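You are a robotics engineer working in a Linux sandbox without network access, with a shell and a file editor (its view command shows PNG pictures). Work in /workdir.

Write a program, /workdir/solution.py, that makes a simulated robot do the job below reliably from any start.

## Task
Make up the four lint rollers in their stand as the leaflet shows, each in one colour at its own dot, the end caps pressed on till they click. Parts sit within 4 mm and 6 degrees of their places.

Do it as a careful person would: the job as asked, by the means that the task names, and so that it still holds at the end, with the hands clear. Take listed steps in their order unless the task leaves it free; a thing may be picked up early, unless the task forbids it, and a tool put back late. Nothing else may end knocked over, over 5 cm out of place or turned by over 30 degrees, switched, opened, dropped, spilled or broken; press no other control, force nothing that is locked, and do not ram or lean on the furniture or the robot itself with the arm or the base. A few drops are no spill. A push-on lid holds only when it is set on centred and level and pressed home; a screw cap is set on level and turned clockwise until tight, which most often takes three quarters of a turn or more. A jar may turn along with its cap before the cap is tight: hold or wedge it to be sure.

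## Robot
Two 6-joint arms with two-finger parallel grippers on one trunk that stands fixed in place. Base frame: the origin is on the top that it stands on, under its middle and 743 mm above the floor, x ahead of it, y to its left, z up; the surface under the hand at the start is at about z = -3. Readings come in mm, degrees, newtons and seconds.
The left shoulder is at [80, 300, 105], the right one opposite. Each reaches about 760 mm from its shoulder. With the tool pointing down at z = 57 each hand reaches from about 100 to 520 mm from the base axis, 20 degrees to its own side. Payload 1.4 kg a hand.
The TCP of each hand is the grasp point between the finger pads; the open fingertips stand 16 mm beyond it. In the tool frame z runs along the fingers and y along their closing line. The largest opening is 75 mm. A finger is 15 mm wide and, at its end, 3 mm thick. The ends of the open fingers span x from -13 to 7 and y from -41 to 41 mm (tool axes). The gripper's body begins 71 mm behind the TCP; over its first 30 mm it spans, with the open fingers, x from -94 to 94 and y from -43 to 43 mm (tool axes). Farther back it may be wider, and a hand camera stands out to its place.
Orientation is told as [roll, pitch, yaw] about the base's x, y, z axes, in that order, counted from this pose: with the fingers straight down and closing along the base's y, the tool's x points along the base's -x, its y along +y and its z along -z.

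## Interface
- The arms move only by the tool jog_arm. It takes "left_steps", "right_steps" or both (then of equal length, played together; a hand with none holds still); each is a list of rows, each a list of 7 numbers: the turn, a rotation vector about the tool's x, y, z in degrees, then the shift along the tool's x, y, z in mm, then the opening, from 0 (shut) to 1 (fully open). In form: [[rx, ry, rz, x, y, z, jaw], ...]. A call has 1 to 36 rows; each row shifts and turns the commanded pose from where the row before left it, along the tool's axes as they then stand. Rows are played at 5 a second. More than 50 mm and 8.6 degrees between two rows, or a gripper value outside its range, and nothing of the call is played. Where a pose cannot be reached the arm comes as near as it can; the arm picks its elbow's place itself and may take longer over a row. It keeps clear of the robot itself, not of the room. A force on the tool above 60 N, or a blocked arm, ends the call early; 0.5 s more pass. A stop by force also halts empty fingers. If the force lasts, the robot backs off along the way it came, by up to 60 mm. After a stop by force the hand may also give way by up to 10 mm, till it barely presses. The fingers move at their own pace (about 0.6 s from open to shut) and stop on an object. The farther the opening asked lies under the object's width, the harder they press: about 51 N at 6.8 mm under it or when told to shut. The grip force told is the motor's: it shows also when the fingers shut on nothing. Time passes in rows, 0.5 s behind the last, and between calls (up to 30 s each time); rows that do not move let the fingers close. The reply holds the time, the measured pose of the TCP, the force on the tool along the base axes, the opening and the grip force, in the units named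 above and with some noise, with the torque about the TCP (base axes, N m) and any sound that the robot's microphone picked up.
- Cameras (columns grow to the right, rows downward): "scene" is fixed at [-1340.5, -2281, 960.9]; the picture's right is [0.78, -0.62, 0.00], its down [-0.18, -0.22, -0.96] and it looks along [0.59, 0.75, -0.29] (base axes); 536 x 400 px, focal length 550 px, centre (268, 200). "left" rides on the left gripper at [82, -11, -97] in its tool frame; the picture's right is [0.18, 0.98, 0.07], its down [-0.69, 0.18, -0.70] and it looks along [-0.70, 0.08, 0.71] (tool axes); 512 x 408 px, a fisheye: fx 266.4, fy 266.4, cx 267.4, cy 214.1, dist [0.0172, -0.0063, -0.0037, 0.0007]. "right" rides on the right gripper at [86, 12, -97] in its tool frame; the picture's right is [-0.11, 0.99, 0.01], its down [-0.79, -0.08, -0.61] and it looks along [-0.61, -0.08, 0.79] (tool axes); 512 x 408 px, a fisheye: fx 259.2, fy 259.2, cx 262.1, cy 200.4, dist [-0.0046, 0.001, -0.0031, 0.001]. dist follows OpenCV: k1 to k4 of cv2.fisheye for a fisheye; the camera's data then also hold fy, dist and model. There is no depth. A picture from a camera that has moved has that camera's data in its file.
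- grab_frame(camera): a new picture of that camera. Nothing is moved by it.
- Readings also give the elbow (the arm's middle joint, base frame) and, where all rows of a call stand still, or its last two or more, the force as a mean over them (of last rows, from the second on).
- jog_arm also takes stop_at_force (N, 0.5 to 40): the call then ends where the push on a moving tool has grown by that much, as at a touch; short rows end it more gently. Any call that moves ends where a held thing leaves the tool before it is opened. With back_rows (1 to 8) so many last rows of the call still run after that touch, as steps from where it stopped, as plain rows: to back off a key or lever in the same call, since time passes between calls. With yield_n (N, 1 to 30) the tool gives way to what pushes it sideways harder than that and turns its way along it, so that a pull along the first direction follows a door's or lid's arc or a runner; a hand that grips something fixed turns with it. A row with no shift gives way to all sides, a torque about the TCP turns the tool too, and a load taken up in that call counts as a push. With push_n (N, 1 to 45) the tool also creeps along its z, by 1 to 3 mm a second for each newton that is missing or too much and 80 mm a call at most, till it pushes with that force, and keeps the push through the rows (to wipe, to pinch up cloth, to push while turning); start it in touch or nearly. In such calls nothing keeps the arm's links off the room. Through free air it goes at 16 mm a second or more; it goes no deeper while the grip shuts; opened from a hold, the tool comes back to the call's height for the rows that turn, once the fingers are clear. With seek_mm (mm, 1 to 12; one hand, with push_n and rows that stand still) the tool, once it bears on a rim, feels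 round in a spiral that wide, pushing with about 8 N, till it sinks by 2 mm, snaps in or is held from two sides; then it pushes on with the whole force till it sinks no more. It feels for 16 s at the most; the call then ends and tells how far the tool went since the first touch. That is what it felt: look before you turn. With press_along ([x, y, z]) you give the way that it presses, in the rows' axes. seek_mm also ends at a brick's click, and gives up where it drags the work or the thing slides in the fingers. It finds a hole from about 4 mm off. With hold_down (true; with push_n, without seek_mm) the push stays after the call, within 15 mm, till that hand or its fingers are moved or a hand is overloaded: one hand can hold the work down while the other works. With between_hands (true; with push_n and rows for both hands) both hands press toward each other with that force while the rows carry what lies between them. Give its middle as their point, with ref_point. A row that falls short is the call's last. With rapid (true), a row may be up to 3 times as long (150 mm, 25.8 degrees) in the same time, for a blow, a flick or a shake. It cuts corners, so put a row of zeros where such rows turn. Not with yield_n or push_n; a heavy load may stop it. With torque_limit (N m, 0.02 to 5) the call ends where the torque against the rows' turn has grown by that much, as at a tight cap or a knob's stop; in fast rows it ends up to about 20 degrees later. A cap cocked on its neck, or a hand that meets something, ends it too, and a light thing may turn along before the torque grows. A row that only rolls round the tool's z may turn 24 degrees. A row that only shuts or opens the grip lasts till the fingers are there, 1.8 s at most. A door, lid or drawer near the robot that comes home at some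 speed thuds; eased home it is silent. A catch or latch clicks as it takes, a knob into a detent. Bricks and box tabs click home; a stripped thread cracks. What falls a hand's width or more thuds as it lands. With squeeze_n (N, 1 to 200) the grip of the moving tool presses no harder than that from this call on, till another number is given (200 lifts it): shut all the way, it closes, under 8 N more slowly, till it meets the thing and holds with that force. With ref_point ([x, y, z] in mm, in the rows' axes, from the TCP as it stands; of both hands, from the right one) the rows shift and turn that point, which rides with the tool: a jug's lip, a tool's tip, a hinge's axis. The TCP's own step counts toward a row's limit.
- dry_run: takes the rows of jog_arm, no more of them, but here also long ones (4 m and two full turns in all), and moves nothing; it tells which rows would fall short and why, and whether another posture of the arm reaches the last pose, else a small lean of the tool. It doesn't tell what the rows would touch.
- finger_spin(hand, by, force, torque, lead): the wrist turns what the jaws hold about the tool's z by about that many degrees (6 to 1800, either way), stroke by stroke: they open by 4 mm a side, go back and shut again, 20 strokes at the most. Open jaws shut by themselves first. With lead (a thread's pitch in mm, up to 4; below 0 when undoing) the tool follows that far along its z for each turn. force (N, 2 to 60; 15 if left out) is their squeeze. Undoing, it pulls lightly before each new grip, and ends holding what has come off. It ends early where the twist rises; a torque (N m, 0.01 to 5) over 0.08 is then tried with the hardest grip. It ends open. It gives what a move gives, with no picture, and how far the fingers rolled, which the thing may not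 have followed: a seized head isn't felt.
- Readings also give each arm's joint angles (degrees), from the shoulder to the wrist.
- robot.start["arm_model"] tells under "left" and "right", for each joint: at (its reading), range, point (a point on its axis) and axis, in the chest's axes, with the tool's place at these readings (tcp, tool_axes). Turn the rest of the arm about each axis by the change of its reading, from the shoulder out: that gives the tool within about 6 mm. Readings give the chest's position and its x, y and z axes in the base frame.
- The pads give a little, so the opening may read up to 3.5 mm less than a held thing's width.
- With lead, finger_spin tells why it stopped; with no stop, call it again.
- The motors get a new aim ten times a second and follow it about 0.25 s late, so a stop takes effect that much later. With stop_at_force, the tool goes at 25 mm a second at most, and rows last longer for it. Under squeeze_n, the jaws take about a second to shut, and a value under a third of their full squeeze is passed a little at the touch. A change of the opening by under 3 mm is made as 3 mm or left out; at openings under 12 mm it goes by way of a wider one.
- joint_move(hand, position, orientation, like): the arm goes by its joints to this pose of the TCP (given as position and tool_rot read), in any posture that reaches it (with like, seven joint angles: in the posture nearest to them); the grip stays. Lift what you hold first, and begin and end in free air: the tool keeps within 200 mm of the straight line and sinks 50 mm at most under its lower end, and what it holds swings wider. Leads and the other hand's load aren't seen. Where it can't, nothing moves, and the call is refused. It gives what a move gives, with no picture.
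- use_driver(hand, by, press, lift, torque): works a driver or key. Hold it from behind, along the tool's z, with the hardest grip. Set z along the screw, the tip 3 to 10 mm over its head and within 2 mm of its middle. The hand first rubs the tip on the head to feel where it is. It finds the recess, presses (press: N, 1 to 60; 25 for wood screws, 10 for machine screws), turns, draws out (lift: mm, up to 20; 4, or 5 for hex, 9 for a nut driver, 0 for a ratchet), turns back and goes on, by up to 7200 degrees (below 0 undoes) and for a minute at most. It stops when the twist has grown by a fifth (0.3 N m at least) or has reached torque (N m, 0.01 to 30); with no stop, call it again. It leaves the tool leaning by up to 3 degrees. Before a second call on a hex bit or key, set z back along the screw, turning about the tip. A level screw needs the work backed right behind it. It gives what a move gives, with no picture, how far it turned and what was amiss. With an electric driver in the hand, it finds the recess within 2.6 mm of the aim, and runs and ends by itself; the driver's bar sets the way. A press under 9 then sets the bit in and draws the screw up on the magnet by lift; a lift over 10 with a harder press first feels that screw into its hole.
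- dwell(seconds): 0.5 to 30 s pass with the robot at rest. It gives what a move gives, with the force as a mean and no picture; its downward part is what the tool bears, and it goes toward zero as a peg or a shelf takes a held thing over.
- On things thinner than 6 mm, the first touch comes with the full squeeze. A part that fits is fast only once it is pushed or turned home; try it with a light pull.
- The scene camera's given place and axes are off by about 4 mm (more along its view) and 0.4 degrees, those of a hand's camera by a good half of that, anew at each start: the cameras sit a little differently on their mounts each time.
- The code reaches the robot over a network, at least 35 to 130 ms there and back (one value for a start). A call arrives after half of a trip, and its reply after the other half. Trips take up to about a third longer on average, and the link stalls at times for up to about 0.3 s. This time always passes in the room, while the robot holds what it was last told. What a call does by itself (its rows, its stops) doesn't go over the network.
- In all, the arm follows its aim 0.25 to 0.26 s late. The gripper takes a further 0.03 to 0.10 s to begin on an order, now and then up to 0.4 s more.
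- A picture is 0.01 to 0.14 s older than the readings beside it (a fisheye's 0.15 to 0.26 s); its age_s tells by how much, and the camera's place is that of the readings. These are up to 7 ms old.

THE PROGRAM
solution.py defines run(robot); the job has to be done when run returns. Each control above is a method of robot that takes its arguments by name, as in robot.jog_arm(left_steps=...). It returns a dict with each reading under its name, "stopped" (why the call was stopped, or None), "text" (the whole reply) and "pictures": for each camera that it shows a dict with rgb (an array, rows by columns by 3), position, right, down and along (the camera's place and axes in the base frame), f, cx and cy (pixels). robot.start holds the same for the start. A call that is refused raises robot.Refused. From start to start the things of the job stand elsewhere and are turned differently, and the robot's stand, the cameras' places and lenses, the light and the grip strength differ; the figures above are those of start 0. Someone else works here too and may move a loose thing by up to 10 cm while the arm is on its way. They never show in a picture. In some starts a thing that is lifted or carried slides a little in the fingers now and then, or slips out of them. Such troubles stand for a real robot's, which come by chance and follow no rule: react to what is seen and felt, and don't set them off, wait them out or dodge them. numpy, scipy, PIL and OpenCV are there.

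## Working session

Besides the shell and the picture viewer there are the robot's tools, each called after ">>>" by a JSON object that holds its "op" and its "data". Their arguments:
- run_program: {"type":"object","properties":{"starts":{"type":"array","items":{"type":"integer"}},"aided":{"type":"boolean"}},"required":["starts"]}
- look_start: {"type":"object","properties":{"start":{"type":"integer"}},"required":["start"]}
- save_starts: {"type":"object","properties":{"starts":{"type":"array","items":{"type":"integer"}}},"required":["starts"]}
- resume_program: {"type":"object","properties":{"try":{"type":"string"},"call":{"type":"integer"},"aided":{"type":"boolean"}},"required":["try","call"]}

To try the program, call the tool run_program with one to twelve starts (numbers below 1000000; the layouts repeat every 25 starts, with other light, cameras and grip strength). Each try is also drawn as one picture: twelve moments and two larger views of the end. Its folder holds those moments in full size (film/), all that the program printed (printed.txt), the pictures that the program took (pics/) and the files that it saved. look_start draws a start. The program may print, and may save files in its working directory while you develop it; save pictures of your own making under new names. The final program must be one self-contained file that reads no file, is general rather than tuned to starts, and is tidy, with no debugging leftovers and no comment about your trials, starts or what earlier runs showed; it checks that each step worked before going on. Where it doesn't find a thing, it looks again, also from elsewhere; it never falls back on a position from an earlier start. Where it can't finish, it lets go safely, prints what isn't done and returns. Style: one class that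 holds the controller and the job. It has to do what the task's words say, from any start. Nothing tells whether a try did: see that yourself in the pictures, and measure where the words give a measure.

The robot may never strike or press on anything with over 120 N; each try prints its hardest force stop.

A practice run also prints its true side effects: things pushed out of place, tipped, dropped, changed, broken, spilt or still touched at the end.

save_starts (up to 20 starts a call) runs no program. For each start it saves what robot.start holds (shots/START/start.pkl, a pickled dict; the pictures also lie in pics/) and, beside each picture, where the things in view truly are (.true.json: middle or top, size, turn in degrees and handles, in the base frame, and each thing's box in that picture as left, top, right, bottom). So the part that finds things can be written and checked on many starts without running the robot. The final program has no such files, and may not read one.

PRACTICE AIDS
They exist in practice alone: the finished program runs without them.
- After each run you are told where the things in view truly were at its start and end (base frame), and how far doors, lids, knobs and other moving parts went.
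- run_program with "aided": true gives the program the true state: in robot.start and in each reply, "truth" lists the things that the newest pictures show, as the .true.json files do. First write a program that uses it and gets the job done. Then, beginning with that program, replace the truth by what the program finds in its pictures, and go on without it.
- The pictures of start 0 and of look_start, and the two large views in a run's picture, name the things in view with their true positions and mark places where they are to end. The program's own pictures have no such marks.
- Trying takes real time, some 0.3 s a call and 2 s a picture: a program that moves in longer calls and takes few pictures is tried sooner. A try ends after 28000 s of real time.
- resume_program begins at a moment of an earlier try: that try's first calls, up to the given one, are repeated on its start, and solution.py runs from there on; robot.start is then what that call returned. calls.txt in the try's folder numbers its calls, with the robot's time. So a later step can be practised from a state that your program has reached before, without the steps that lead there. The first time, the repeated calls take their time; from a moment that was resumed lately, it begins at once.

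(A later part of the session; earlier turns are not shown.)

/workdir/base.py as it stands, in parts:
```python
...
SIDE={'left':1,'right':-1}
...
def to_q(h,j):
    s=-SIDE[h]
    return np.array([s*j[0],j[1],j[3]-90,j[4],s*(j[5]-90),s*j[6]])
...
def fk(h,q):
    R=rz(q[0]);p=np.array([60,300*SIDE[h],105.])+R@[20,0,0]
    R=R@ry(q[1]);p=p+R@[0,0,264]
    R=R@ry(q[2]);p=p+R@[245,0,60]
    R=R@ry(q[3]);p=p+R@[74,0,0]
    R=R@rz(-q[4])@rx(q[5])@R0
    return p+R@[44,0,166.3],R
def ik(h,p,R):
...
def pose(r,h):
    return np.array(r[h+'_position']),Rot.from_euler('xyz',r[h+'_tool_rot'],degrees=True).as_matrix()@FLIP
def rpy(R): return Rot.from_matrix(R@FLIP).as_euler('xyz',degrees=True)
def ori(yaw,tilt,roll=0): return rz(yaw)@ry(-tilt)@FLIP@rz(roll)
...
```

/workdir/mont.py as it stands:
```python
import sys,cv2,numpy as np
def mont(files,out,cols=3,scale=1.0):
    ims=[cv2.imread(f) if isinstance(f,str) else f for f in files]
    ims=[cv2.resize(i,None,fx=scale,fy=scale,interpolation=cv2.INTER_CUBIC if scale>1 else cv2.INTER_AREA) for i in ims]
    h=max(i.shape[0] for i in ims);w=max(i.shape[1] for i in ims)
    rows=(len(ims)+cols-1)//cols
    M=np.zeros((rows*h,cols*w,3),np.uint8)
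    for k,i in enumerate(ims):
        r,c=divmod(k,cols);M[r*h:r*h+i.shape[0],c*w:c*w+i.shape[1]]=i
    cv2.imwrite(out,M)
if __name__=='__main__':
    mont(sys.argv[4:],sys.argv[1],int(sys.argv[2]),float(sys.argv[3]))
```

>>> {"op": "run_program", "data": {"starts": [6], "aided": true}}

```text
start 6: the program ran to its end; ended at 96 s after 97 calls; force stops 0; side effects: none; picture: runs/003_start6/film.png
truly, at the start (base frame, mm): roller stand middle [185.0, -184.0, 15.0], turned -99.0 degrees; orange roller handle middle [233.0, -518.0, 19.0], turned -89.0 degrees; orange guard ring middle [367.0, -239.0, 0.0], turned -85.0 degrees; sticky refill middle [303.0, 54.0, 43.0], turned 35.0 degrees; blue roller handle middle [231.0, -417.0, 19.0], turned -89.0 degrees; blue guard ring middle [259.0, 207.0, 0.0], turned 63.0 degrees; roller core middle [186.0, 119.0, 43.0], turned 169.0 degrees; sticky refill middle [87.0, 143.0, 43.0], turned -98.0 degrees; green roller handle middle [233.0, -568.0, 19.0], turned -89.0 degrees; green guard ring middle [331.0, -39.0, 0.0], turned -57.0 degrees; roller core middle [111.0, 5.0, 43.0], turned -2.0 degrees; sticky refill middle [389.0, 54.0, 43.0], turned -148.0 degrees; red roller handle middle [232.0, -467.0, 19.0], turned -89.0 degrees; red guard ring middle [297.0, -260.0, 0.0], turned -71.0 degrees; roller core middle [424.0, 192.0, 43.0], turned -133.0 degrees; sticky refill middle [533.0, 54.0, 43.0], turned 169.0 degrees
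truly, at the end (base frame, mm): roller stand middle [185.0, -184.0, 15.0], turned -99.0 degrees; orange roller handle middle [233.0, -518.0, 19.0], turned -89.0 degrees; orange guard ring middle [367.0, -239.0, 0.0], turned -85.0 degrees; roller core middle [209.0, 31.0, 43.0], turned 107.0 degrees; sticky refill middle [303.0, 54.0, 43.0], turned 35.0 degrees; blue roller handle middle [231.0, -417.0, 19.0], turned -89.0 degrees; blue guard ring middle [259.0, 207.0, 0.0], turned 63.0 degrees; sticky refill middle [87.0, 143.0, 43.0], turned -98.0 degrees; green roller handle middle [233.0, -568.0, 19.0], turned -89.0 degrees; green guard ring middle [331.0, -39.0, 0.0], turned -57.0 degrees; roller core middle [111.0, 5.0, 43.0], turned -2.0 degrees; sticky refill middle [389.0, 54.0, 43.0], turned -148.0 degrees; red roller handle middle [232.0, -467.0, 19.0], turned -89.0 degrees; red guard ring middle [297.0, -260.0, 0.0], turned -71.0 degrees; roller core middle [424.0, 192.0, 43.0], turned -133.0 degrees; sticky refill middle [533.0, 54.0, 43.0], turned 169.0 degrees
-0.33  0.5   0.13] F [2.4, -0.7, 0.6] [-0.02, 0.0, -0.04] None
dwell 95.6 dp [ 4.7 -4.1  0.6] dq [-0.46  0.93 -0.88 -0.33  0.5   0.13] F [3.1, -1.0, 0.1] [-0.04, -0.04, -0.01] None
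taken ['stopped', 'text', 'taken', 'truth', 'pictures']
[{'name': 'roller stand', 'centre': [185.0, -184.0, 15.0], 'size': [307.0, 87.0, 40.0], 'yaw': -99.0, 'tilt': 0, 'foot_top_z': [-5.0, 35.0]}, {'name': 'orange roller handle', 'centre': [233.0, -518.0, 19.0], 'size': [26.0, 26.0, 203.0], 'yaw': -89.0, 'tilt': 90, 'foot_top_z': [5.0, 33.0]}, {'name': 'orange guard ring', 'centre': [367.0, -239.0, 0.0], 'size': [48.0, 48.0, 10.0], 'yaw': -85.0, 'tilt': 0, 'foot_top_z': [-5.0, 4.0]}, {'name': 'sticky refill', 'centre': [303.0, 54.0, 43.0], 'size': [46.0, 46.0, 97.0], 'yaw': 35.0, 'tilt': 0, 'foot_top_z': [-5.0, 92.0]}, {'name': 'blue roller handle', 'centre': [231.0, -417.0, 19.0], 'size': [26.0, 26.0, 203.0], 'yaw': -89.0, 'tilt': 90, 'foot_top_z': [5.0, 33.0]}, {'name': 'blue guard ring', 'centre': [259.0, 207.0, 0.0], 'size': [48.0, 48.0, 10.0], 'yaw': 63.0, 'tilt': 0, 'foot_top_z': [-5.0, 4.0]}, {'name': 'roller core', 'centre': [186.0, 119.0, 43.0], 'size': [36.0, 36.0, 97.0], 'yaw': 169.0, 'tilt': 0, 'foot_top_z': [-5.0, 91.0]}, {'name': 'sticky refill', 'centre': [87.0, 143.0, 43.0], 'size': [46.0, 46.0, 97.0], 'yaw': -98.0, 'tilt': 0, 'foot_top_z': [-5.0, 92.0]}, {'name': 'green roller handle', 'centre': [233.0, -568.0, 19.0], 'size': [26.0, 26.0, 203.0], 'yaw': -89.0, 'tilt': 90, 'foot_top_z': [5.0, 33.0]}, {'name': 'green guard ring', 'centre': [331.0, -39.0, 0.0], 'size': [48.0, 48.0, 10.0], 'yaw': -57.0, 'tilt': 0, 'foot_top_z': [-5.0, 4.0]}, {'name': 'roller core', 'centre': [111.0, 5.0, 43.0], 'size': [36.0, 36.0, 97.0], 'yaw': -2.0, 'tilt': 0, 'foot_top_z': [-5.0, 91.0]}, {'name': 'sticky refill', 'centre': [389.0, 54.0, 43.0], 'size': [46.0, 46.0, 97.0], 'yaw': -148.0, 'tilt': 0, 'foot_top_z': [-5.0, 92.0]}, {'name': 'red roller handle', 'centre': [232.0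, -467.0, 19.0], 'size': [26.0, 26.0, 203.0], 'yaw': -89.0, 'tilt': 90, 'foot_top_z': [5.0, 33.0]}, {'name': 'red guard ring', 'centre': [297.0, -260.0, 0.0], 'size': [48.0, 48.0, 10.0], 'yaw': -71.0, 'tilt': 0, 'foot_top_z': [-5.0, 4.0]}, {'name': 'roller core', 'centre': [424.0, 192.0, 43.0], 'size': [36.0, 36.0, 97.0], 'yaw': -133.0, 'tilt': 0, 'foot_top_z': [-5.0, 91.0]}, {'name': 'sticky refill', 'centre': [533.0, 54.0, 43.0], 'size': [46.0, 46.0, 97.0], 'yaw': 169.0, 'tilt': 0, 'foot_top_z': [-5.0, 92.0]}]
```

```bash
cd /workdir && d=$(ls -d runs/* | tail -1); grep -E '^(jm|dwell|zero|ax|go)' $d/printed.txt; python3 - $d <<'E'
import cv2,glob,sys
from mont import mont
fs=sorted(glob.glob(sys.argv[1]+'/pics/*right.png'))
mont([cv2.imread(f)[::-1,::-1] for f in fs[-9:]],'tmp/a.png',3,1.2)
E
```

```text
jm 1.2 dp [-6.1 -3.9  5.1] dq [-0.14 -0.61 -0.87  1.99  0.7   1.26] F [-0.8, -0.3, 1.1] [-0.06, 0.06, -0.05] None
dwell 2.3 dp [-1.5 -3.   4.3] dq [-0.14 -0.51 -0.47  0.59  0.6   0.46] F [1.1, -0.2, 1.5] [0.0, 0.01, -0.05] None
dwell 3.4 dp [-1.5 -3.   4.3] dq [-0.14 -0.51 -0.47  0.59  0.6   0.46] F [0.2, 0.4, 2.2] [-0.04, 0.01, -0.05] None
dwell 4.5 dp [-1.5 -3.   4.3] dq [-0.14 -0.51 -0.47  0.59  0.6   0.46] F [-0.5, 0.4, 0.7] [0.0, 0.05, -0.03] None
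dwell 5.6 dp [-1.5 -3.   4.3] dq [-0.14 -0.51 -0.47  0.59  0.6   0.46] F [-0.1, 0.2, 0.4] [-0.03, 0.05, -0.01] None
dwell5 11.2 dp [-1.5 -3.   4.2] dq [-0.14 -0.51 -0.47  0.59  0.6   0.46] F [-0.4, 0.1, 1.5] [-0.04, 0.03, -0.05] None
zero 11.9 dp [-1.5 -3.   4.2] dq [-0.14 -0.51 -0.47  0.59  0.6   0.46] F [0.1, -0.4, 1.5] [-0.07, 0.03, -0.02] None
zero 12.8 dp [-1.5 -3.   4.2] dq [-0.14 -0.51 -0.47  0.59  0.6   0.46] F [0.3, -0.1, 1.6] [-0.02, 0.06, -0.05] None
zero 13.6 dp [-1.5 -3.   4.2] dq [-0.14 -0.51 -0.47  0.59  0.6   0.46] F [0.0, -0.1, 1.5] [-0.02, 0.04, -0.05] None
ax0+1 14.4 dp [-2.5 -3.1  3.8] dq [-0.09 -0.81 -0.16  0.55  0.67  0.39] F [-0.3, 0.0, 1.2] [-0.03, 0.02, -0.04] None
ax0+1 15.2 dp [-3.7 -3.3  2.1] dq [-0.05 -0.8   0.16  0.52  0.65  0.41] F [0.1, -0.2, 0.7] [-0.03, 0.06, -0.03] None
ax0+1 16.0 dp [-4.5 -3.2 -0.2] dq [-0.   -0.8   0.49  0.58  0.62  0.44] F [-0.5, -0.2, -0.7] [-0.05, 0.07, -0.07] None
ax0+1 16.8 dp [-5.8 -2.8 -1.6] dq [ 0.14 -0.9   0.81  0.64  0.59  0.36] F [-1.7, -0.4, -1.4] [-0.04, 0.02, -0.04] None
ax0+1 17.6 dp [-6.7 -2.9 -2.9] dq [ 0.18 -1.    1.25  0.49  0.65  0.39] F [-2.3, 0.1, -1.6] [-0.04, 0.03, -0.08] None
ax0+1 18.4 dp [-6.7 -2.7 -4. ] dq [ 0.22 -0.8   1.28  0.54  0.62  0.41] F [-2.9, -0.9, -2.4] [-0.05, 0.04, -0.05] None
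ax0+1 19.2 dp [-8.2 -2.9 -3.8] dq [ 0.25 -1.2   1.62  0.49  0.69  0.52] F [-2.0, 0.3, -2.2] [-0.05, 0.02, -0.03] None
ax0+1 20.0 dp [-7.7 -2.2 -4.3] dq [ 0.38 -1.1   1.56  0.44  0.75  0.64] F [-3.0, -0.2, -2.0] [-0.07, 0.02, -0.1] None
ax0-1 20.8 dp [-5.5 -2.  -4. ] dq [ 0.25 -0.6   1.22  0.39  0.69  0.52] F [-1.4, 0.0, -1.1] [-0.05, 0.05, -0.03] None
ax0-1 21.6 dp [-3.6 -1.7 -3.9] dq [ 0.22 -0.3   0.88  0.34  0.62  0.41] F [-0.8, -0.4, -0.5] [-0.03, 0.06, -0.03] None
ax0-1 22.4 dp [-1.9 -1.7 -3.7] dq [0.08 0.1  0.45 0.29 0.55 0.29] F [0.3, 0.1, 0.3] [-0.02, 0.02, -0.03] None
ax0-1 23.2 dp [-0.1 -1.4 -3.6] dq [0.04 0.5  0.11 0.24 0.49 0.16] F [2.7, 0.2, 0.6] [-0.04, 0.04, 0.0] None
ax0-1 24.0 dp [ 1.8 -0.7 -3.2] dq [-0.    0.9  -0.21  0.18  0.42  0.04] F [1.9, 0.6, 1.4] [-0.03, 0.0, 0.0] None
ax0-1 24.8 dp [ 1.6 -1.  -1.8] dq [-0.05  0.6  -0.24  0.22  0.35  0.01] F [2.5, 0.3, 3.0] [-0.03, 0.01, -0.05] None
ax0-1 25.6 dp [ 2.5 -1.4 -1.6] dq [-0.19  0.69 -0.36  0.15  0.27 -0.11] F [1.8, 0.2, 2.4] [-0.03, 0.05, 0.01] None
ax0-1 26.4 dp [ 2.7 -1.5 -1.1] dq [-0.34  0.59 -0.37  0.09  0.3  -0.24] F [2.7, -0.6, 2.1] [-0.02, 0.01, 0.01] None
ax1+1 27.2 dp [ 1.6 -1.4 -1.4] dq [-0.29  0.47 -0.18  0.16  0.08 -0.43] F [1.1, -0.9, 2.1] [-0.03, 0.04, -0.01] None
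ax1+1 28.0 dp [ 1.1 -2.5 -1.4] dq [-0.53  0.34 -0.09  0.22 -0.14 -0.62] F [0.6, -0.8, 1.3] [-0.01, 0.03, 0.03] None
ax1+1 28.8 dp [ 0.1 -1.9 -1.5] dq [-0.47  0.21  0.01  0.29 -0.25 -0.6 ] F [1.0, -0.2, 1.6] [0.02, 0.02, 0.02] None
ax1+1 29.6 dp [-0.8 -1.6 -1.5] dq [-0.41  0.18  0.11  0.35 -0.47 -0.59] F [0.7, -0.3, 0.9] [0.02, 0.06, 0.01] None
ax1+1 30.4 dp [-1.9 -0.4 -1.5] dq [-0.24  0.04  0.22  0.32 -0.59 -0.36] F [-0.1, -1.3, -0.3] [0.03, 0.05, 0.06] None
ax1+1 31.2 dp [-2.5 -0.8 -1.5] dq [-0.27 -0.1   0.32  0.38 -0.7  -0.44] F [0.5, -0.6, -0.2] [0.01, 0.02, 0.09] None
ax1+1 32.0 dp [-3.1 -1.2 -1.7] dq [-0.3  -0.24  0.44  0.44 -0.71 -0.52] F [-0.7, -0.7, -0.9] [0.0, 0.03, 0.06] None
ax1+1 32.9 dp [-4.  -1.9 -1.5] dq [-0.43 -0.39  0.55  0.5  -0.73 -0.59] F [0.5, -0.5, -0.2] [0.0, 0.02, 0.06] None
ax1-1 33.6 dp [-3.9 -0.3 -1.4] dq [-0.   -0.24  0.44  0.44 -0.51 -0.22] F [0.2, -0.5, -0.3] [-0.03, 0.06, 0.04] None
ax1-1 34.5 dp [-3.2  0.7 -1.7] dq [ 0.13 -0.1   0.32  0.38 -0.4   0.16] F [0.3, 0.1, -1.0] [0.04, 0.03, 0.01] None
ax1-1 35.3 dp [-2.8  1.7 -1.5] dq [ 0.36  0.04  0.22  0.42 -0.19  0.44] F [0.2, 0.0, -0.6] [0.03, 0.01, -0.01] None
ax1-1 36.1 dp [-2.   2.1 -1.4] dq [0.39 0.18 0.11 0.35 0.03 0.61] F [0.3, 0.9, -0.3] [-0.02, 0.06, -0.03] None
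ax1-1 36.9 dp [-0.9  0.9 -1.5] dq [0.23 0.31 0.01 0.29 0.15 0.5 ] F [0.4, 0.4, 0.5] [-0.06, 0.04, -0.01] None
ax1-1 37.7 dp [-0.3  1.1 -1.4] dq [ 0.37  0.44 -0.09  0.22  0.36  0.58] F [1.1, 1.3, 1.5] [0.0, 0.02, -0.06] None
ax1-1 38.5 dp [ 0.7  0.5 -1.3] dq [ 0.31  0.47 -0.18  0.16  0.58  0.57] F [1.1, 1.1, 1.1] [-0.01, -0.01, -0.04] None
ax1-1 39.3 dp [ 1.7  0.4 -1.3] dq [ 0.26  0.59 -0.27  0.09  0.7   0.56] F [0.8, 0.8, 1.4] [-0.01, -0.04, -0.04] None
ax2+1 40.1 dp [ 1.7  0.5 -3.3] dq [ 0.26  0.54  0.23 -0.37  0.7   0.46] F [-0.8, 0.8, -0.7] [-0.03, -0.02, -0.03] None
ax2+1 40.9 dp [ 1.8  0.5 -5.3] dq [ 0.26  0.38  0.84 -0.82  0.7   0.46] F [-0.5, 0.2, -2.6] [0.0, -0.07, -0.1] None
ax2+1 41.7 dp [ 2.1  0.5 -4.6] dq [ 0.26  0.22  0.95 -0.97  0.6   0.46] F [-1.9, -0.1, -2.0] [-0.04, -0.05, -0.04] None
ax2+1 42.7 dp [ 0.9  0.1 -5. ] dq [ 0.26  0.06  1.07 -0.83  0.6   0.46] F [-1.6, 0.0, -2.5] [-0.05, -0.04, -0.05] None
ax2+1 43.5 dp [ 1.2  0.3 -2.7] dq [ 0.26 -0.11  0.8  -0.89  0.6   0.46] F [-0.5, 0.0, -1.8] [-0.02, -0.08, -0.05] None
ax2+1 44.3 dp [ 0.6  0.1 -2.6] dq [ 0.26 -0.28  0.82 -0.84  0.6   0.46] F [-1.9, 0.3, -2.3] [-0.02, -0.06, -0.05] None
ax2+1 45.1 dp [ 1.  -0.1 -2.2] dq [ 0.26 -0.35  0.96 -1.    0.6   0.46] F [-2.0, -0.8, -2.3] [-0.01, -0.05, -0.04] None
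ax2+1 45.9 dp [ 1.   0.2 -0.2] dq [ 0.26 -0.53  0.7  -0.96  0.6   0.46] F [-2.5, -1.1, -2.0] [0.0, -0.05, -0.05] None
ax2-1 46.7 dp [0.6 0.  1.6] dq [ 0.26 -0.35  0.06 -0.4   0.6   0.46] F [-1.4, 0.0, -1.1] [-0.01, -0.02, -0.02] None
ax2-1 47.5 dp [0.5 0.  3.6] dq [ 0.26 -0.18 -0.58  0.06  0.6   0.46] F [-0.2, 0.4, -0.3] [-0.04, -0.01, -0.04] None
ax2-1 48.3 dp [-0.4 -0.2  2.9] dq [ 0.26 -0.01 -0.6   0.51  0.6   0.46] F [0.1, 0.6, 1.5] [-0.05, 0.04, -0.03] None
ax2-1 49.1 dp [-1.1 -0.5  1.3] dq [ 0.26  0.16 -0.53  0.67  0.6   0.46] F [1.7, 0.6, 1.6] [-0.06, 0.06, -0.07] None
ax2-1 49.9 dp [-0.7 -0.2  0.2] dq [ 0.26  0.32 -0.45  0.53  0.6   0.46] F [0.5, 1.4, 2.8] [-0.06, 0.05, -0.07] None
ax2-1 50.7 dp [-0.6 -0.6 -0.7] dq [ 0.26  0.38 -0.46  0.58  0.6   0.46] F [2.0, 0.9, 2.4] [-0.07, 0.08, -0.01] None
ax2-1 51.5 dp [-0.1  0.  -0.8] dq [ 0.26  0.54 -0.47  0.63  0.7   0.46] F [1.2, 1.2, 2.9] [-0.05, 0.07, -0.05] None
ax2-1 52.3 dp [ 0.   0.2 -1.7] dq [ 0.36  0.69 -0.37  0.49  0.7   0.46] F [1.8, 0.8, 2.8] [-0.05, 0.03, -0.07] None
go 53.9 dp [ 0.7  1.4 -0.6] dq [-0.2  -0.62  0.67 -1.05 -0.7  -0.6 ] F [-2.6, -1.8, -2.5] [0.05, 0.02, 0.07] None
dwell 55.0 dp [-1.3 -0.2  0.7] dq [-0.1  -0.62  0.47 -0.25 -0.5  -0.3 ] F [-2.8, -1.8, -2.4] [0.09, 0.0, 0.03] None
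dwell 56.6 dp [-1.3 -0.2  0.7] dq [-0.1  -0.62  0.47 -0.25 -0.5  -0.3 ] F [-1.6, -1.3, -1.6] [0.06, 0.0, 0.0] None
go 58.1 dp [4.3 2.2 0.3] dq [-0.34 -0.91  1.23 -2.13 -0.35 -0.75] F [-2.4, -2.4, -1.7] [0.03, -0.08, 0.05] None
dwell 59.2 dp [4.  2.5 0.3] dq [-0.24 -0.91  1.23 -2.13 -0.35 -0.65] F [-2.1, -3.4, -2.2] [0.06, -0.04, 0.03] None
dwell 60.8 dp [4.  2.5 0.3] dq [-0.24 -0.91  1.23 -2.13 -0.35 -0.65] F [-2.3, -3.4, -2.5] [0.07, -0.04, 0.0] None
go 61.9 dp [-1.3 -1.8 -8.4] dq [-0.19  2.08 -0.56  1.17 -0.5  -0.29] F [2.6, 2.9, 0.7] [-0.04, 0.03, 0.0] None
dwell 63.0 dp [ 0.8  1.4 -7.4] dq [-0.19  1.58 -0.36  0.07 -0.5  -0.29] F [3.3, 2.8, 0.9] [-0.01, 0.05, 0.04] None
dwell 64.5 dp [ 0.8  1.4 -7.4] dq [-0.19  1.58 -0.36  0.07 -0.5  -0.29] F [3.0, 3.5, 1.9] [0.01, 0.02, 0.05] None
go 65.8 dp [-3.1  0.9 -2. ] dq [ 0.39  1.53 -0.85  1.32 -0.4  -0.31] F [1.2, 1.0, 1.2] [0.04, 0.04, 0.01] None
dwell 67.0 dp [-0.1  3.8 -3.5] dq [ 0.39  1.53 -0.85  0.32 -0.4  -0.21] F [2.1, 1.6, 1.0] [0.02, 0.09, 0.02] None
dwell 68.5 dp [-0.1  3.8 -3.5] dq [ 0.39  1.53 -0.85  0.32 -0.4  -0.21] F [1.7, 2.8, 1.1] [0.01, 0.05, 0.04] None
go 70.2 dp [-1.6 -1.4  0.4] dq [ 0.51  1.05 -1.09  1.57  1.09  1.61] F [1.5, 1.5, 1.9] [-0.01, 0.05, -0.05] None
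dwell 71.3 dp [0.5 1.  0.2] dq [ 0.51  0.95 -0.89  0.67  0.69  0.51] F [1.3, 2.7, 1.4] [-0.08, -0.01, -0.04] None
dwell 72.9 dp [0.5 1.  0.2] dq [ 0.51  0.95 -0.89  0.67  0.69  0.51] F [1.4, 1.4, 1.2] [0.0, 0.0, -0.05] None
go 75.4 dp [ 3.8  3.7 -2.4] dq [ 0.5  -0.69  1.15 -2.06 -0.7  -0.8 ] F [-2.2, 0.3, -2.0] [0.05, -0.01, 0.04] None
dwell 76.5 dp [-1.   3.6 -1.8] dq [ 0.4  -0.69  1.15 -0.86 -0.6  -0.2 ] F [-3.5, 0.1, -2.1] [0.05, -0.01, 0.06] None
dwell 78.1 dp [-1.   3.6 -1.8] dq [ 0.4  -0.69  1.15 -0.86 -0.6  -0.2 ] F [-3.7, -0.5, -1.9] [0.04, -0.04, 0.04] None
go 79.4 dp [-0.5  3.  -1.2] dq [ 0.13 -0.98  1.42 -1.14 -0.4   1.23] F [-3.4, 0.0, -2.8] [0.05, -0.01, -0.03] None
dwell 80.5 dp [-1.7  1.8  0. ] dq [ 0.03 -0.98  1.22 -0.74 -0.4   0.43] F [-3.3, 1.0, -1.8] [0.02, -0.03, -0.04] None
dwell 82.1 dp [-1.7  1.8  0. ] dq [ 0.03 -0.98  1.22 -0.74 -0.4   0.43] F [-3.9, 1.8, -1.3] [0.03, -0.09, -0.01] None
go 83.2 dp [-5.5  4.   0.4] dq [ 0.09  0.72 -0.48  2.07 -0.3   0.69] F [0.6, -0.5, 1.6] [0.07, -0.02, -0.01] None
dwell 84.3 dp [ 0.   1.7 -0.8] dq [ 0.09  0.62 -0.48  0.67 -0.3   0.39] F [3.1, 0.2, 1.0] [0.04, 0.0, -0.03] None
dwell 85.8 dp [ 0.   1.7 -0.8] dq [ 0.09  0.62 -0.48  0.67 -0.3   0.39] F [1.5, -0.8, 0.9] [0.01, 0.03, -0.03] None
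go 87.0 dp [-5.1  6.   0.3] dq [ 0.58  0.89 -0.6   2.2  -0.3   0.88] F [2.5, 0.3, 1.0] [0.06, 0.0, -0.04] None
dwell 88.0 dp [ 0.2  4.1 -0.7] dq [ 0.58  0.79 -0.6   0.8  -0.3   0.78] F [3.3, -0.6, 0.1] [0.01, 0.02, -0.03] None
dwell 89.6 dp [ 0.2  4.1 -0.7] dq [ 0.58  0.79 -0.6   0.8  -0.3   0.78] F [3.4, -0.1, 0.1] [0.09, 0.03, -0.02] None
go 92.7 dp [ 4.6 -5.1  1. ] dq [-0.46  1.03 -1.08 -0.43  0.9   1.73] F [2.7, 0.0, 1.0] [-0.04, -0.06, -0.01] None
dwell 94.0 dp [ 4.7 -4.1  0.6] dq [-0.46  0.93 -0.88 -0.33  0.5   0.13] F [2.4, -0.7, 0.6] [-0.02, 0.0, -0.04] None
dwell 95.6 dp [ 4.7 -4.1  0.6] dq [-0.46  0.93 -0.88 -0.33  0.5   0.13] F [3.1, -1.0, 0.1] [-0.04, -0.04, -0.01] None
```

View /workdir/tmp/a.png

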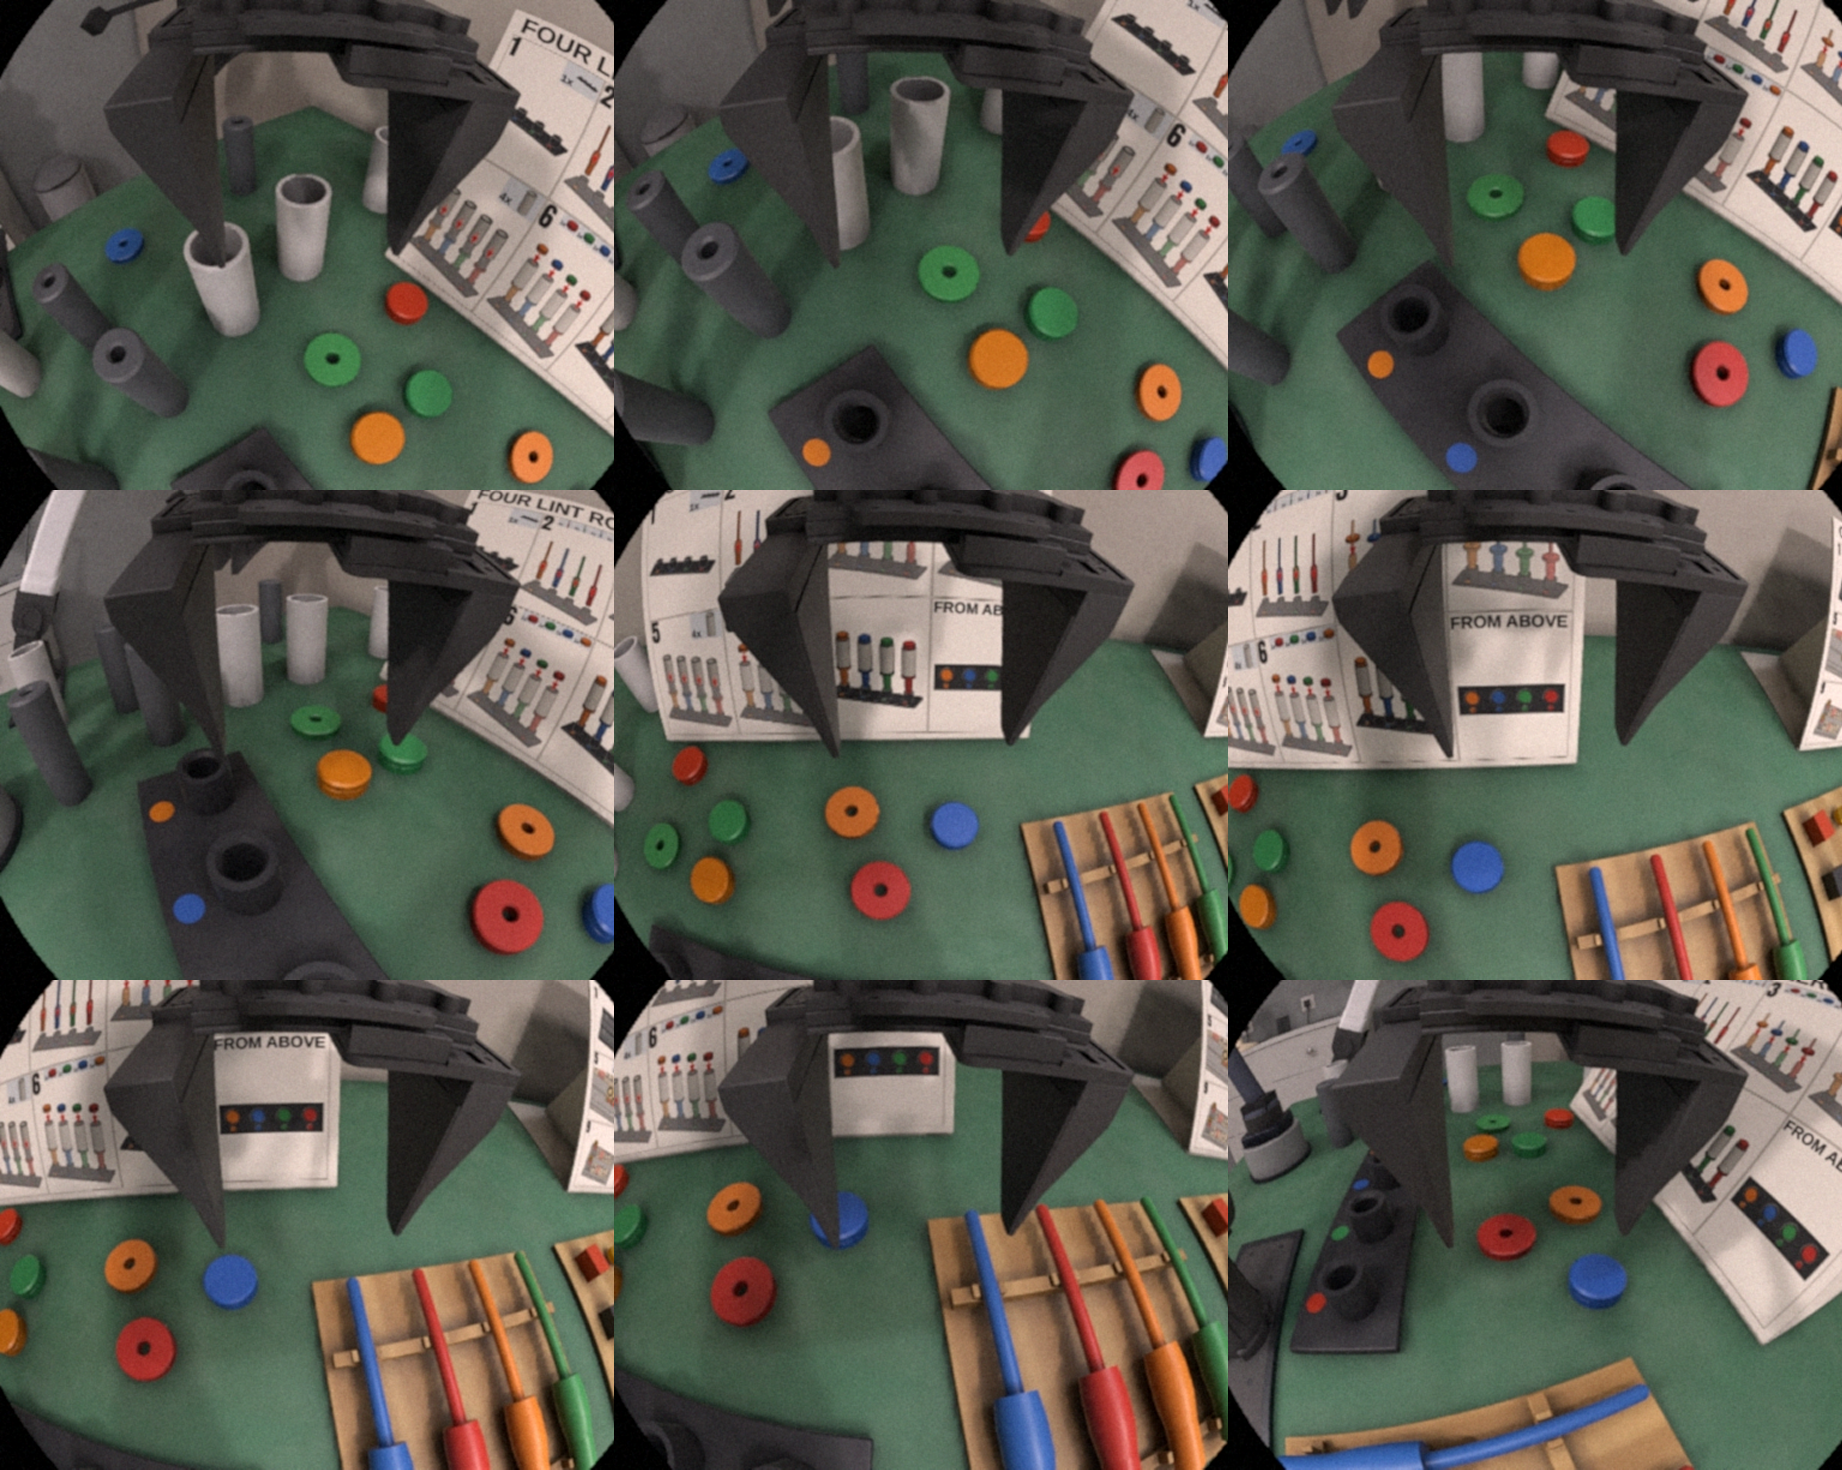

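```bash
cd /workdir && cat >> base.py <<'E'
LO=np.array([-140,-86,-86,-86,-86,-115.]);HI=np.array([140,115,83,86,86,115.])
def jrows(h,qs,jaw):
    out=[]
    for a,b in zip(qs[:-1],qs[1:]):
        pa,Ra=fk(h,a);pb,Rb=fk(h,b)
        out.append([*map(float,Rot.from_matrix(Ra.T@Rb).as_rotvec(degrees=True)),*map(float,Ra.T@(pb-pa)),float(jaw)])
    return out
def jpath(h,a,b):
    n=1
    while True:
        qs=np.linspace(a,b,n+1);r=np.array(jrows(h,qs,0))
        if np.linalg.norm(r[:,:3],axis=1).max()<8.3 and np.linalg.norm(r[:,3:6],axis=1).max()<45: return qs
        n+=1
class Arm:
    def __init__(s,robot,h):
        s.robot,s.h=robot,h;s.jaw=1
        p,R=pose(robot.start,h);p=p+[0,0,15]
        s.r=robot.joint_move(hand=h,position=list(p),orientation=list(rpy(R)));s.q=ik(h,p,R)
    def play(s,qs,**k):
        rr=jrows(s.h,[s.q]+list(qs),s.jaw)
        for i in range(0,len(rr),36): s.r=s.robot.jog_arm(**{s.h+'_steps':rr[i:i+36]},**k)
        s.q=np.array(qs[-1]);return s.r
    def go(s,q,hold=3): return s.play(list(jpath(s.h,s.q,q)[1:])+[q]*hold)
    @property
    def qm(s): return ik(s.h,*pose(s.r,s.h))
E
cat base.py > solution.py; cat >> solution.py <<'E'
def run(robot):
    rng=np.random.default_rng(0)
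    arms={h:Arm(robot,h) for h in SIDE}
    log=[];dith=[]
    park={h:ik(h,[250,380*SIDE[h],260],ori(20*SIDE[h],30)) for h in SIDE}
    for h,a in arms.items():
        a.go(ik(h,[390,295*SIDE[h],210],ori(0,20)));a.go(park[h])
    for h,a in arms.items():
        qs=[]
        while len(qs)<32:
            q=rng.uniform(LO,HI);p,R=fk(h,q)
            cam=p+R@[82,0,-97];al=R@[-.55,0,.83]
            if not(150<p[2]<300 and 160<cam[2]<330 and 170<p[0]<380 and cam[0]>130 and al[2]<-0.4): continue
            g=cam-al*cam[2]/al[2]
            W=p-R@[44,0,166]
            if not(150<g[0]<420 and -250<g[1]<100 and np.hypot(*(cam[:2]-[60,300*SIDE[h]]))>150 and abs(q[0])<75 and q[1]>-25 and W[2]>220 and W[0]<450): continue
            qq=ik(h,p,R)
            if qq is None or abs(qq-q).max()>1 or q[2]<-60: continue
            qs.append(q)
        while qs:
            i=np.argmin([abs(q-a.q).max() for q in qs]);q=qs.pop(i)
            if min(fk(h,x)[0][2] for x in np.linspace(a.q,q,10))<140: continue
            q0=a.q
            r=a.go(q,5)
            g=robot.grab_frame(camera=h)
            log.append(dict(h=h,q=q,q0=q0,r=r,pic=g['pictures'][h]))
            if len(qs)%4==0:
                amp=np.array([0.8,1.6,1.6,1.6,1.3,1.2])
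                mode=(len(qs)//4)%4
                if mode==0: seq=[1,-1,.9,-.9,.8,-.8,.7,-.7,.6,-.6,.5,-.5,0]
                if mode==1: seq=[2,-2,1.8,-1.6,1.4,-1.2,1,-.9,.8,-.7,.6,-.5,0]
                if mode==2: seq=[1,1,-.9,-.9,.8,.8,-.7,-.7,.6,.6,-.5,-.5,0]
                if mode==3: seq=[1.4,-1.4,1.4,-1.3,1.3,-1.2,1.2,-1.1,1.1,-1,1,-.9,0]
                r2=a.play([q+amp*k for k in seq])
                dith.append((h,mode,to_q(h,r[h+'_joint angles'])-q,to_q(h,r2[h+'_joint angles'])-q))
                log.append(dict(h=h,q=q,q0=q,r=r2,pic=robot.grab_frame(camera=h)['pictures'][h]))
        a.go(park[h])
    pickle.dump(dict(log=log,start=robot.start,dith=dith),open('log.pkl','wb'))
E
```

```text
(no output)
```

>>> {"op": "run_program", "data": {"starts": [1,2,18], "aided": true}}

```text
start 1: the program crashed; ended at 30 s after 15 calls; force stops 0; side effects: none; picture: runs/004_start1/film.png
truly, at the start (base frame, mm): roller stand middle [211.0, -31.0, 20.0], turned 89.0 degrees; orange roller handle middle [286.0, -417.0, 25.0], turned -92.0 degrees; orange guard ring middle [316.0, -201.0, 4.0], turned -111.0 degrees; roller core middle [529.0, 203.0, 51.0], turned 5.0 degrees; sticky refill middle [341.0, 130.0, 51.0], turned 90.0 degrees; blue roller handle middle [291.0, -307.0, 25.0], turned -92.0 degrees; blue guard ring middle [363.0, -31.0, 4.0], turned -93.0 degrees; roller core middle [150.0, 241.0, 51.0], turned -60.0 degrees; sticky refill middle [277.0, 287.0, 51.0], turned 62.0 degrees; green roller handle middle [283.0, -470.0, 25.0], turned -92.0 degrees; green guard ring middle [339.0, 53.0, 4.0], turned -103.0 degrees; roller core middle [322.0, 214.0, 51.0], turned -91.0 degrees; sticky refill middle [391.0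, 368.0, 51.0], turned -40.0 degrees; red roller handle middle [288.0, -362.0, 25.0], turned -92.0 degrees; red guard ring middle [343.0, -118.0, 4.0], turned -30.0 degrees; roller core middle [109.0, -55.0, 51.0], turned 135.0 degrees
truly, at the end (base frame, mm): roller stand middle [211.0, -31.0, 20.0], turned 89.0 degrees; orange roller handle middle [286.0, -417.0, 25.0], turned -92.0 degrees; orange guard ring middle [316.0, -201.0, 4.0], turned -111.0 degrees; roller core middle [529.0, 203.0, 51.0], turned 5.0 degrees; sticky refill middle [341.0, 130.0, 51.0], turned 90.0 degrees; blue roller handle middle [291.0, -307.0, 25.0], turned -92.0 degrees; blue guard ring middle [363.0, -31.0, 4.0], turned -93.0 degrees; roller core middle [150.0, 241.0, 51.0], turned -60.0 degrees; sticky refill middle [277.0, 287.0, 51.0], turned 62.0 degrees; green roller handle middle [283.0, -470.0, 25.0], turned -92.0 degrees; green guard ring middle [339.0, 53.0, 4.0], turned -103.0 degrees; roller core middle [322.0, 214.0, 51.0], turned -91.0 degrees; sticky refill middle [391.0, 368.0, 51.0], turned -40.0 degrees; red roller handle middle [288.0, -362.0, 25.0], turned -92.0 degrees; red guard ring middle [343.0, -118.0, 4.0], turned -30.0 degrees; roller core middle [109.0, -55.0, 51.0], turned 135.0 degrees
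Traceback (most recent call last):
  File "solution.py", line 113, in run
    r2=a.play([q+amp*k for k in seq])
  File "solution.py", line 75, in play
    for i in range(0,len(rr),36): s.r=s.robot.jog_arm(**{s.h+'_steps':rr[i:i+36]},**k)
                                      ~~~~~~~~~~~~~~~^^^^^^^^^^^^^^^^^^^^^^^^^^^^^^^^^
Refused: row 2 steps farther than a row can; nothing moved

start 2: the program crashed; ended at 29 s after 15 calls; force stops 0; side effects: none; picture: runs/004_start2/film.png
truly, at the start (base frame, mm): roller stand middle [275.0, -114.0, 20.0], turned -90.0 degrees; orange roller handle middle [353.0, -448.0, 25.0], turned -88.0 degrees; orange guard ring middle [374.0, -225.0, 4.0], turned -131.0 degrees; roller core middle [343.0, 268.0, 51.0], turned 156.0 degrees; sticky refill middle [391.0, 21.0, 51.0], turned -76.0 degrees; blue roller handle middle [349.0, -340.0, 25.0], turned -87.0 degrees; blue guard ring middle [376.0, -59.0, 4.0], turned -91.0 degrees; roller core middle [229.0, 131.0, 51.0], turned 161.0 degrees; sticky refill middle [204.0, 229.0, 51.0], turned 93.0 degrees; green roller handle middle [356.0, -503.0, 25.0], turned -87.0 degrees; green guard ring middle [390.0, 126.0, 4.0], turned -176.0 degrees; roller core middle [407.0, 190.0, 51.0], turned -82.0 degrees; sticky refill middle [490.0, 188.0, 51.0], turned 61.0 degrees; red roller handle middle [351.0, -393.0, 25.0], turned -88.0 degrees; red guard ring middle [392.0, -145.0, 4.0], turned -97.0 degrees; roller core middle [270.0, 200.0, 51.0], turned 175.0 degrees
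truly, at the end (base frame, mm): roller stand middle [275.0, -114.0, 20.0], turned -90.0 degrees; orange roller handle middle [353.0, -448.0, 25.0], turned -88.0 degrees; orange guard ring middle [374.0, -225.0, 4.0], turned -131.0 degrees; roller core middle [343.0, 268.0, 51.0], turned 156.0 degrees; sticky refill middle [391.0, 21.0, 51.0], turned -76.0 degrees; blue roller handle middle [349.0, -340.0, 25.0], turned -87.0 degrees; blue guard ring middle [376.0, -59.0, 4.0], turned -91.0 degrees; roller core middle [229.0, 131.0, 51.0], turned 161.0 degrees; sticky refill middle [204.0, 229.0, 51.0], turned 93.0 degrees; green roller handle middle [356.0, -503.0, 25.0], turned -87.0 degrees; green guard ring middle [390.0, 126.0, 4.0], turned -176.0 degrees; roller core middle [407.0, 190.0, 51.0], turned -82.0 degrees; sticky refill middle [490.0, 188.0, 51.0], turned 61.0 degrees; red roller handle middle [351.0, -393.0, 25.0], turned -88.0 degrees; red guard ring middle [392.0, -145.0, 4.0], turned -97.0 degrees; roller core middle [270.0, 200.0, 51.0], turned 175.0 degrees
Traceback (most recent call last):
  File "solution.py", line 113, in run
    r2=a.play([q+amp*k for k in seq])
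  File "solution.py", line 75, in play
    for i in range(0,len(rr),36): s.r=s.robot.jog_arm(**{s.h+'_steps':rr[i:i+36]},**k)
                                      ~~~~~~~~~~~~~~~^^^^^^^^^^^^^^^^^^^^^^^^^^^^^^^^^
Refused: row 2 steps farther than a row can; nothing moved

start 18: the program crashed; ended at 29 s after 15 calls; force stops 0; side effects: none; picture: runs/004_start18/film.png
truly, at the start (base frame, mm): roller stand middle [198.0, -112.0, 16.0], turned -96.0 degrees; orange roller handle middle [309.0, -459.0, 21.0], turned -95.0 degrees; orange guard ring middle [352.0, -233.0, 1.0], turned -100.0 degrees; roller core middle [313.0, 177.0, 46.0], turned 56.0 degrees; sticky refill middle [426.0, -5.0, 46.0], turned 31.0 degrees; blue roller handle middle [319.0, -354.0, 21.0], turned -95.0 degrees; blue guard ring middle [345.0, -72.0, 1.0], turned -74.0 degrees; roller core middle [112.0, 64.0, 46.0], turned 157.0 degrees; sticky refill middle [458.0, 201.0, 46.0], turned -91.0 degrees; green roller handle middle [305.0, -511.0, 21.0], turned -95.0 degrees; green guard ring middle [355.0, 95.0, 1.0], turned -97.0 degrees; roller core middle [239.0, 180.0, 46.0], turned 88.0 degrees; sticky refill middle [406.0, 242.0, 46.0], turned -100.0 degrees; red roller handle middle [314.0, -406.0, 21.0], turned -95.0 degrees; red guard ring middle [362.0, -164.0, 1.0], turned -104.0 degrees; roller core middle [146.0, 245.0, 46.0], turned 126.0 degrees
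truly, at the end (base frame, mm): roller stand middle [198.0, -112.0, 16.0], turned -96.0 degrees; orange roller handle middle [309.0, -459.0, 21.0], turned -95.0 degrees; orange guard ring middle [352.0, -233.0, 1.0], turned -100.0 degrees; roller core middle [313.0, 177.0, 46.0], turned 56.0 degrees; sticky refill middle [426.0, -5.0, 46.0], turned 31.0 degrees; blue roller handle middle [319.0, -354.0, 21.0], turned -95.0 degrees; blue guard ring middle [345.0, -72.0, 1.0], turned -74.0 degrees; roller core middle [112.0, 64.0, 46.0], turned 157.0 degrees; sticky refill middle [458.0, 201.0, 46.0], turned -91.0 degrees; green roller handle middle [305.0, -511.0, 21.0], turned -95.0 degrees; green guard ring middle [355.0, 95.0, 1.0], turned -97.0 degrees; roller core middle [239.0, 180.0, 46.0], turned 88.0 degrees; sticky refill middle [406.0, 242.0, 46.0], turned -100.0 degrees; red roller handle middle [314.0, -406.0, 21.0], turned -95.0 degrees; red guard ring middle [362.0, -164.0, 1.0], turned -104.0 degrees; roller core middle [146.0, 245.0, 46.0], turned 126.0 degrees
Traceback (most recent call last):
  File "solution.py", line 113, in run
    r2=a.play([q+amp*k for k in seq])
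  File "solution.py", line 75, in play
    for i in range(0,len(rr),36): s.r=s.robot.jog_arm(**{s.h+'_steps':rr[i:i+36]},**k)
                                      ~~~~~~~~~~~~~~~^^^^^^^^^^^^^^^^^^^^^^^^^^^^^^^^^
Refused: row 2 steps farther than a row can; nothing moved
```

```bash
cd /workdir; df -h . | tail -1; python3 - <<'E'
from base import *
import glob
from mont import mont
for d in sorted(glob.glob('runs/*/log.pkl'))[:2]:
    L=pickle.load(open(d,'rb'));print(d,len(L['log']))
    for x in sorted(L['dith'],key=lambda x:x[:2]): print(*x)
mont([np.ascontiguousarray(x['pic']['rgb'][::-1,::-1,::-1]) for x in L['log'][::7]][:12],'tmp/a.png',4,0.8)
E
```

```text
/dev/vda        252G  1.4G   80G   2% /Traceback (most recent call last):
  File "<stdin>", line 7, in <module>
NameError: name 'L' is not defined. Did you mean: 'LO'?
```

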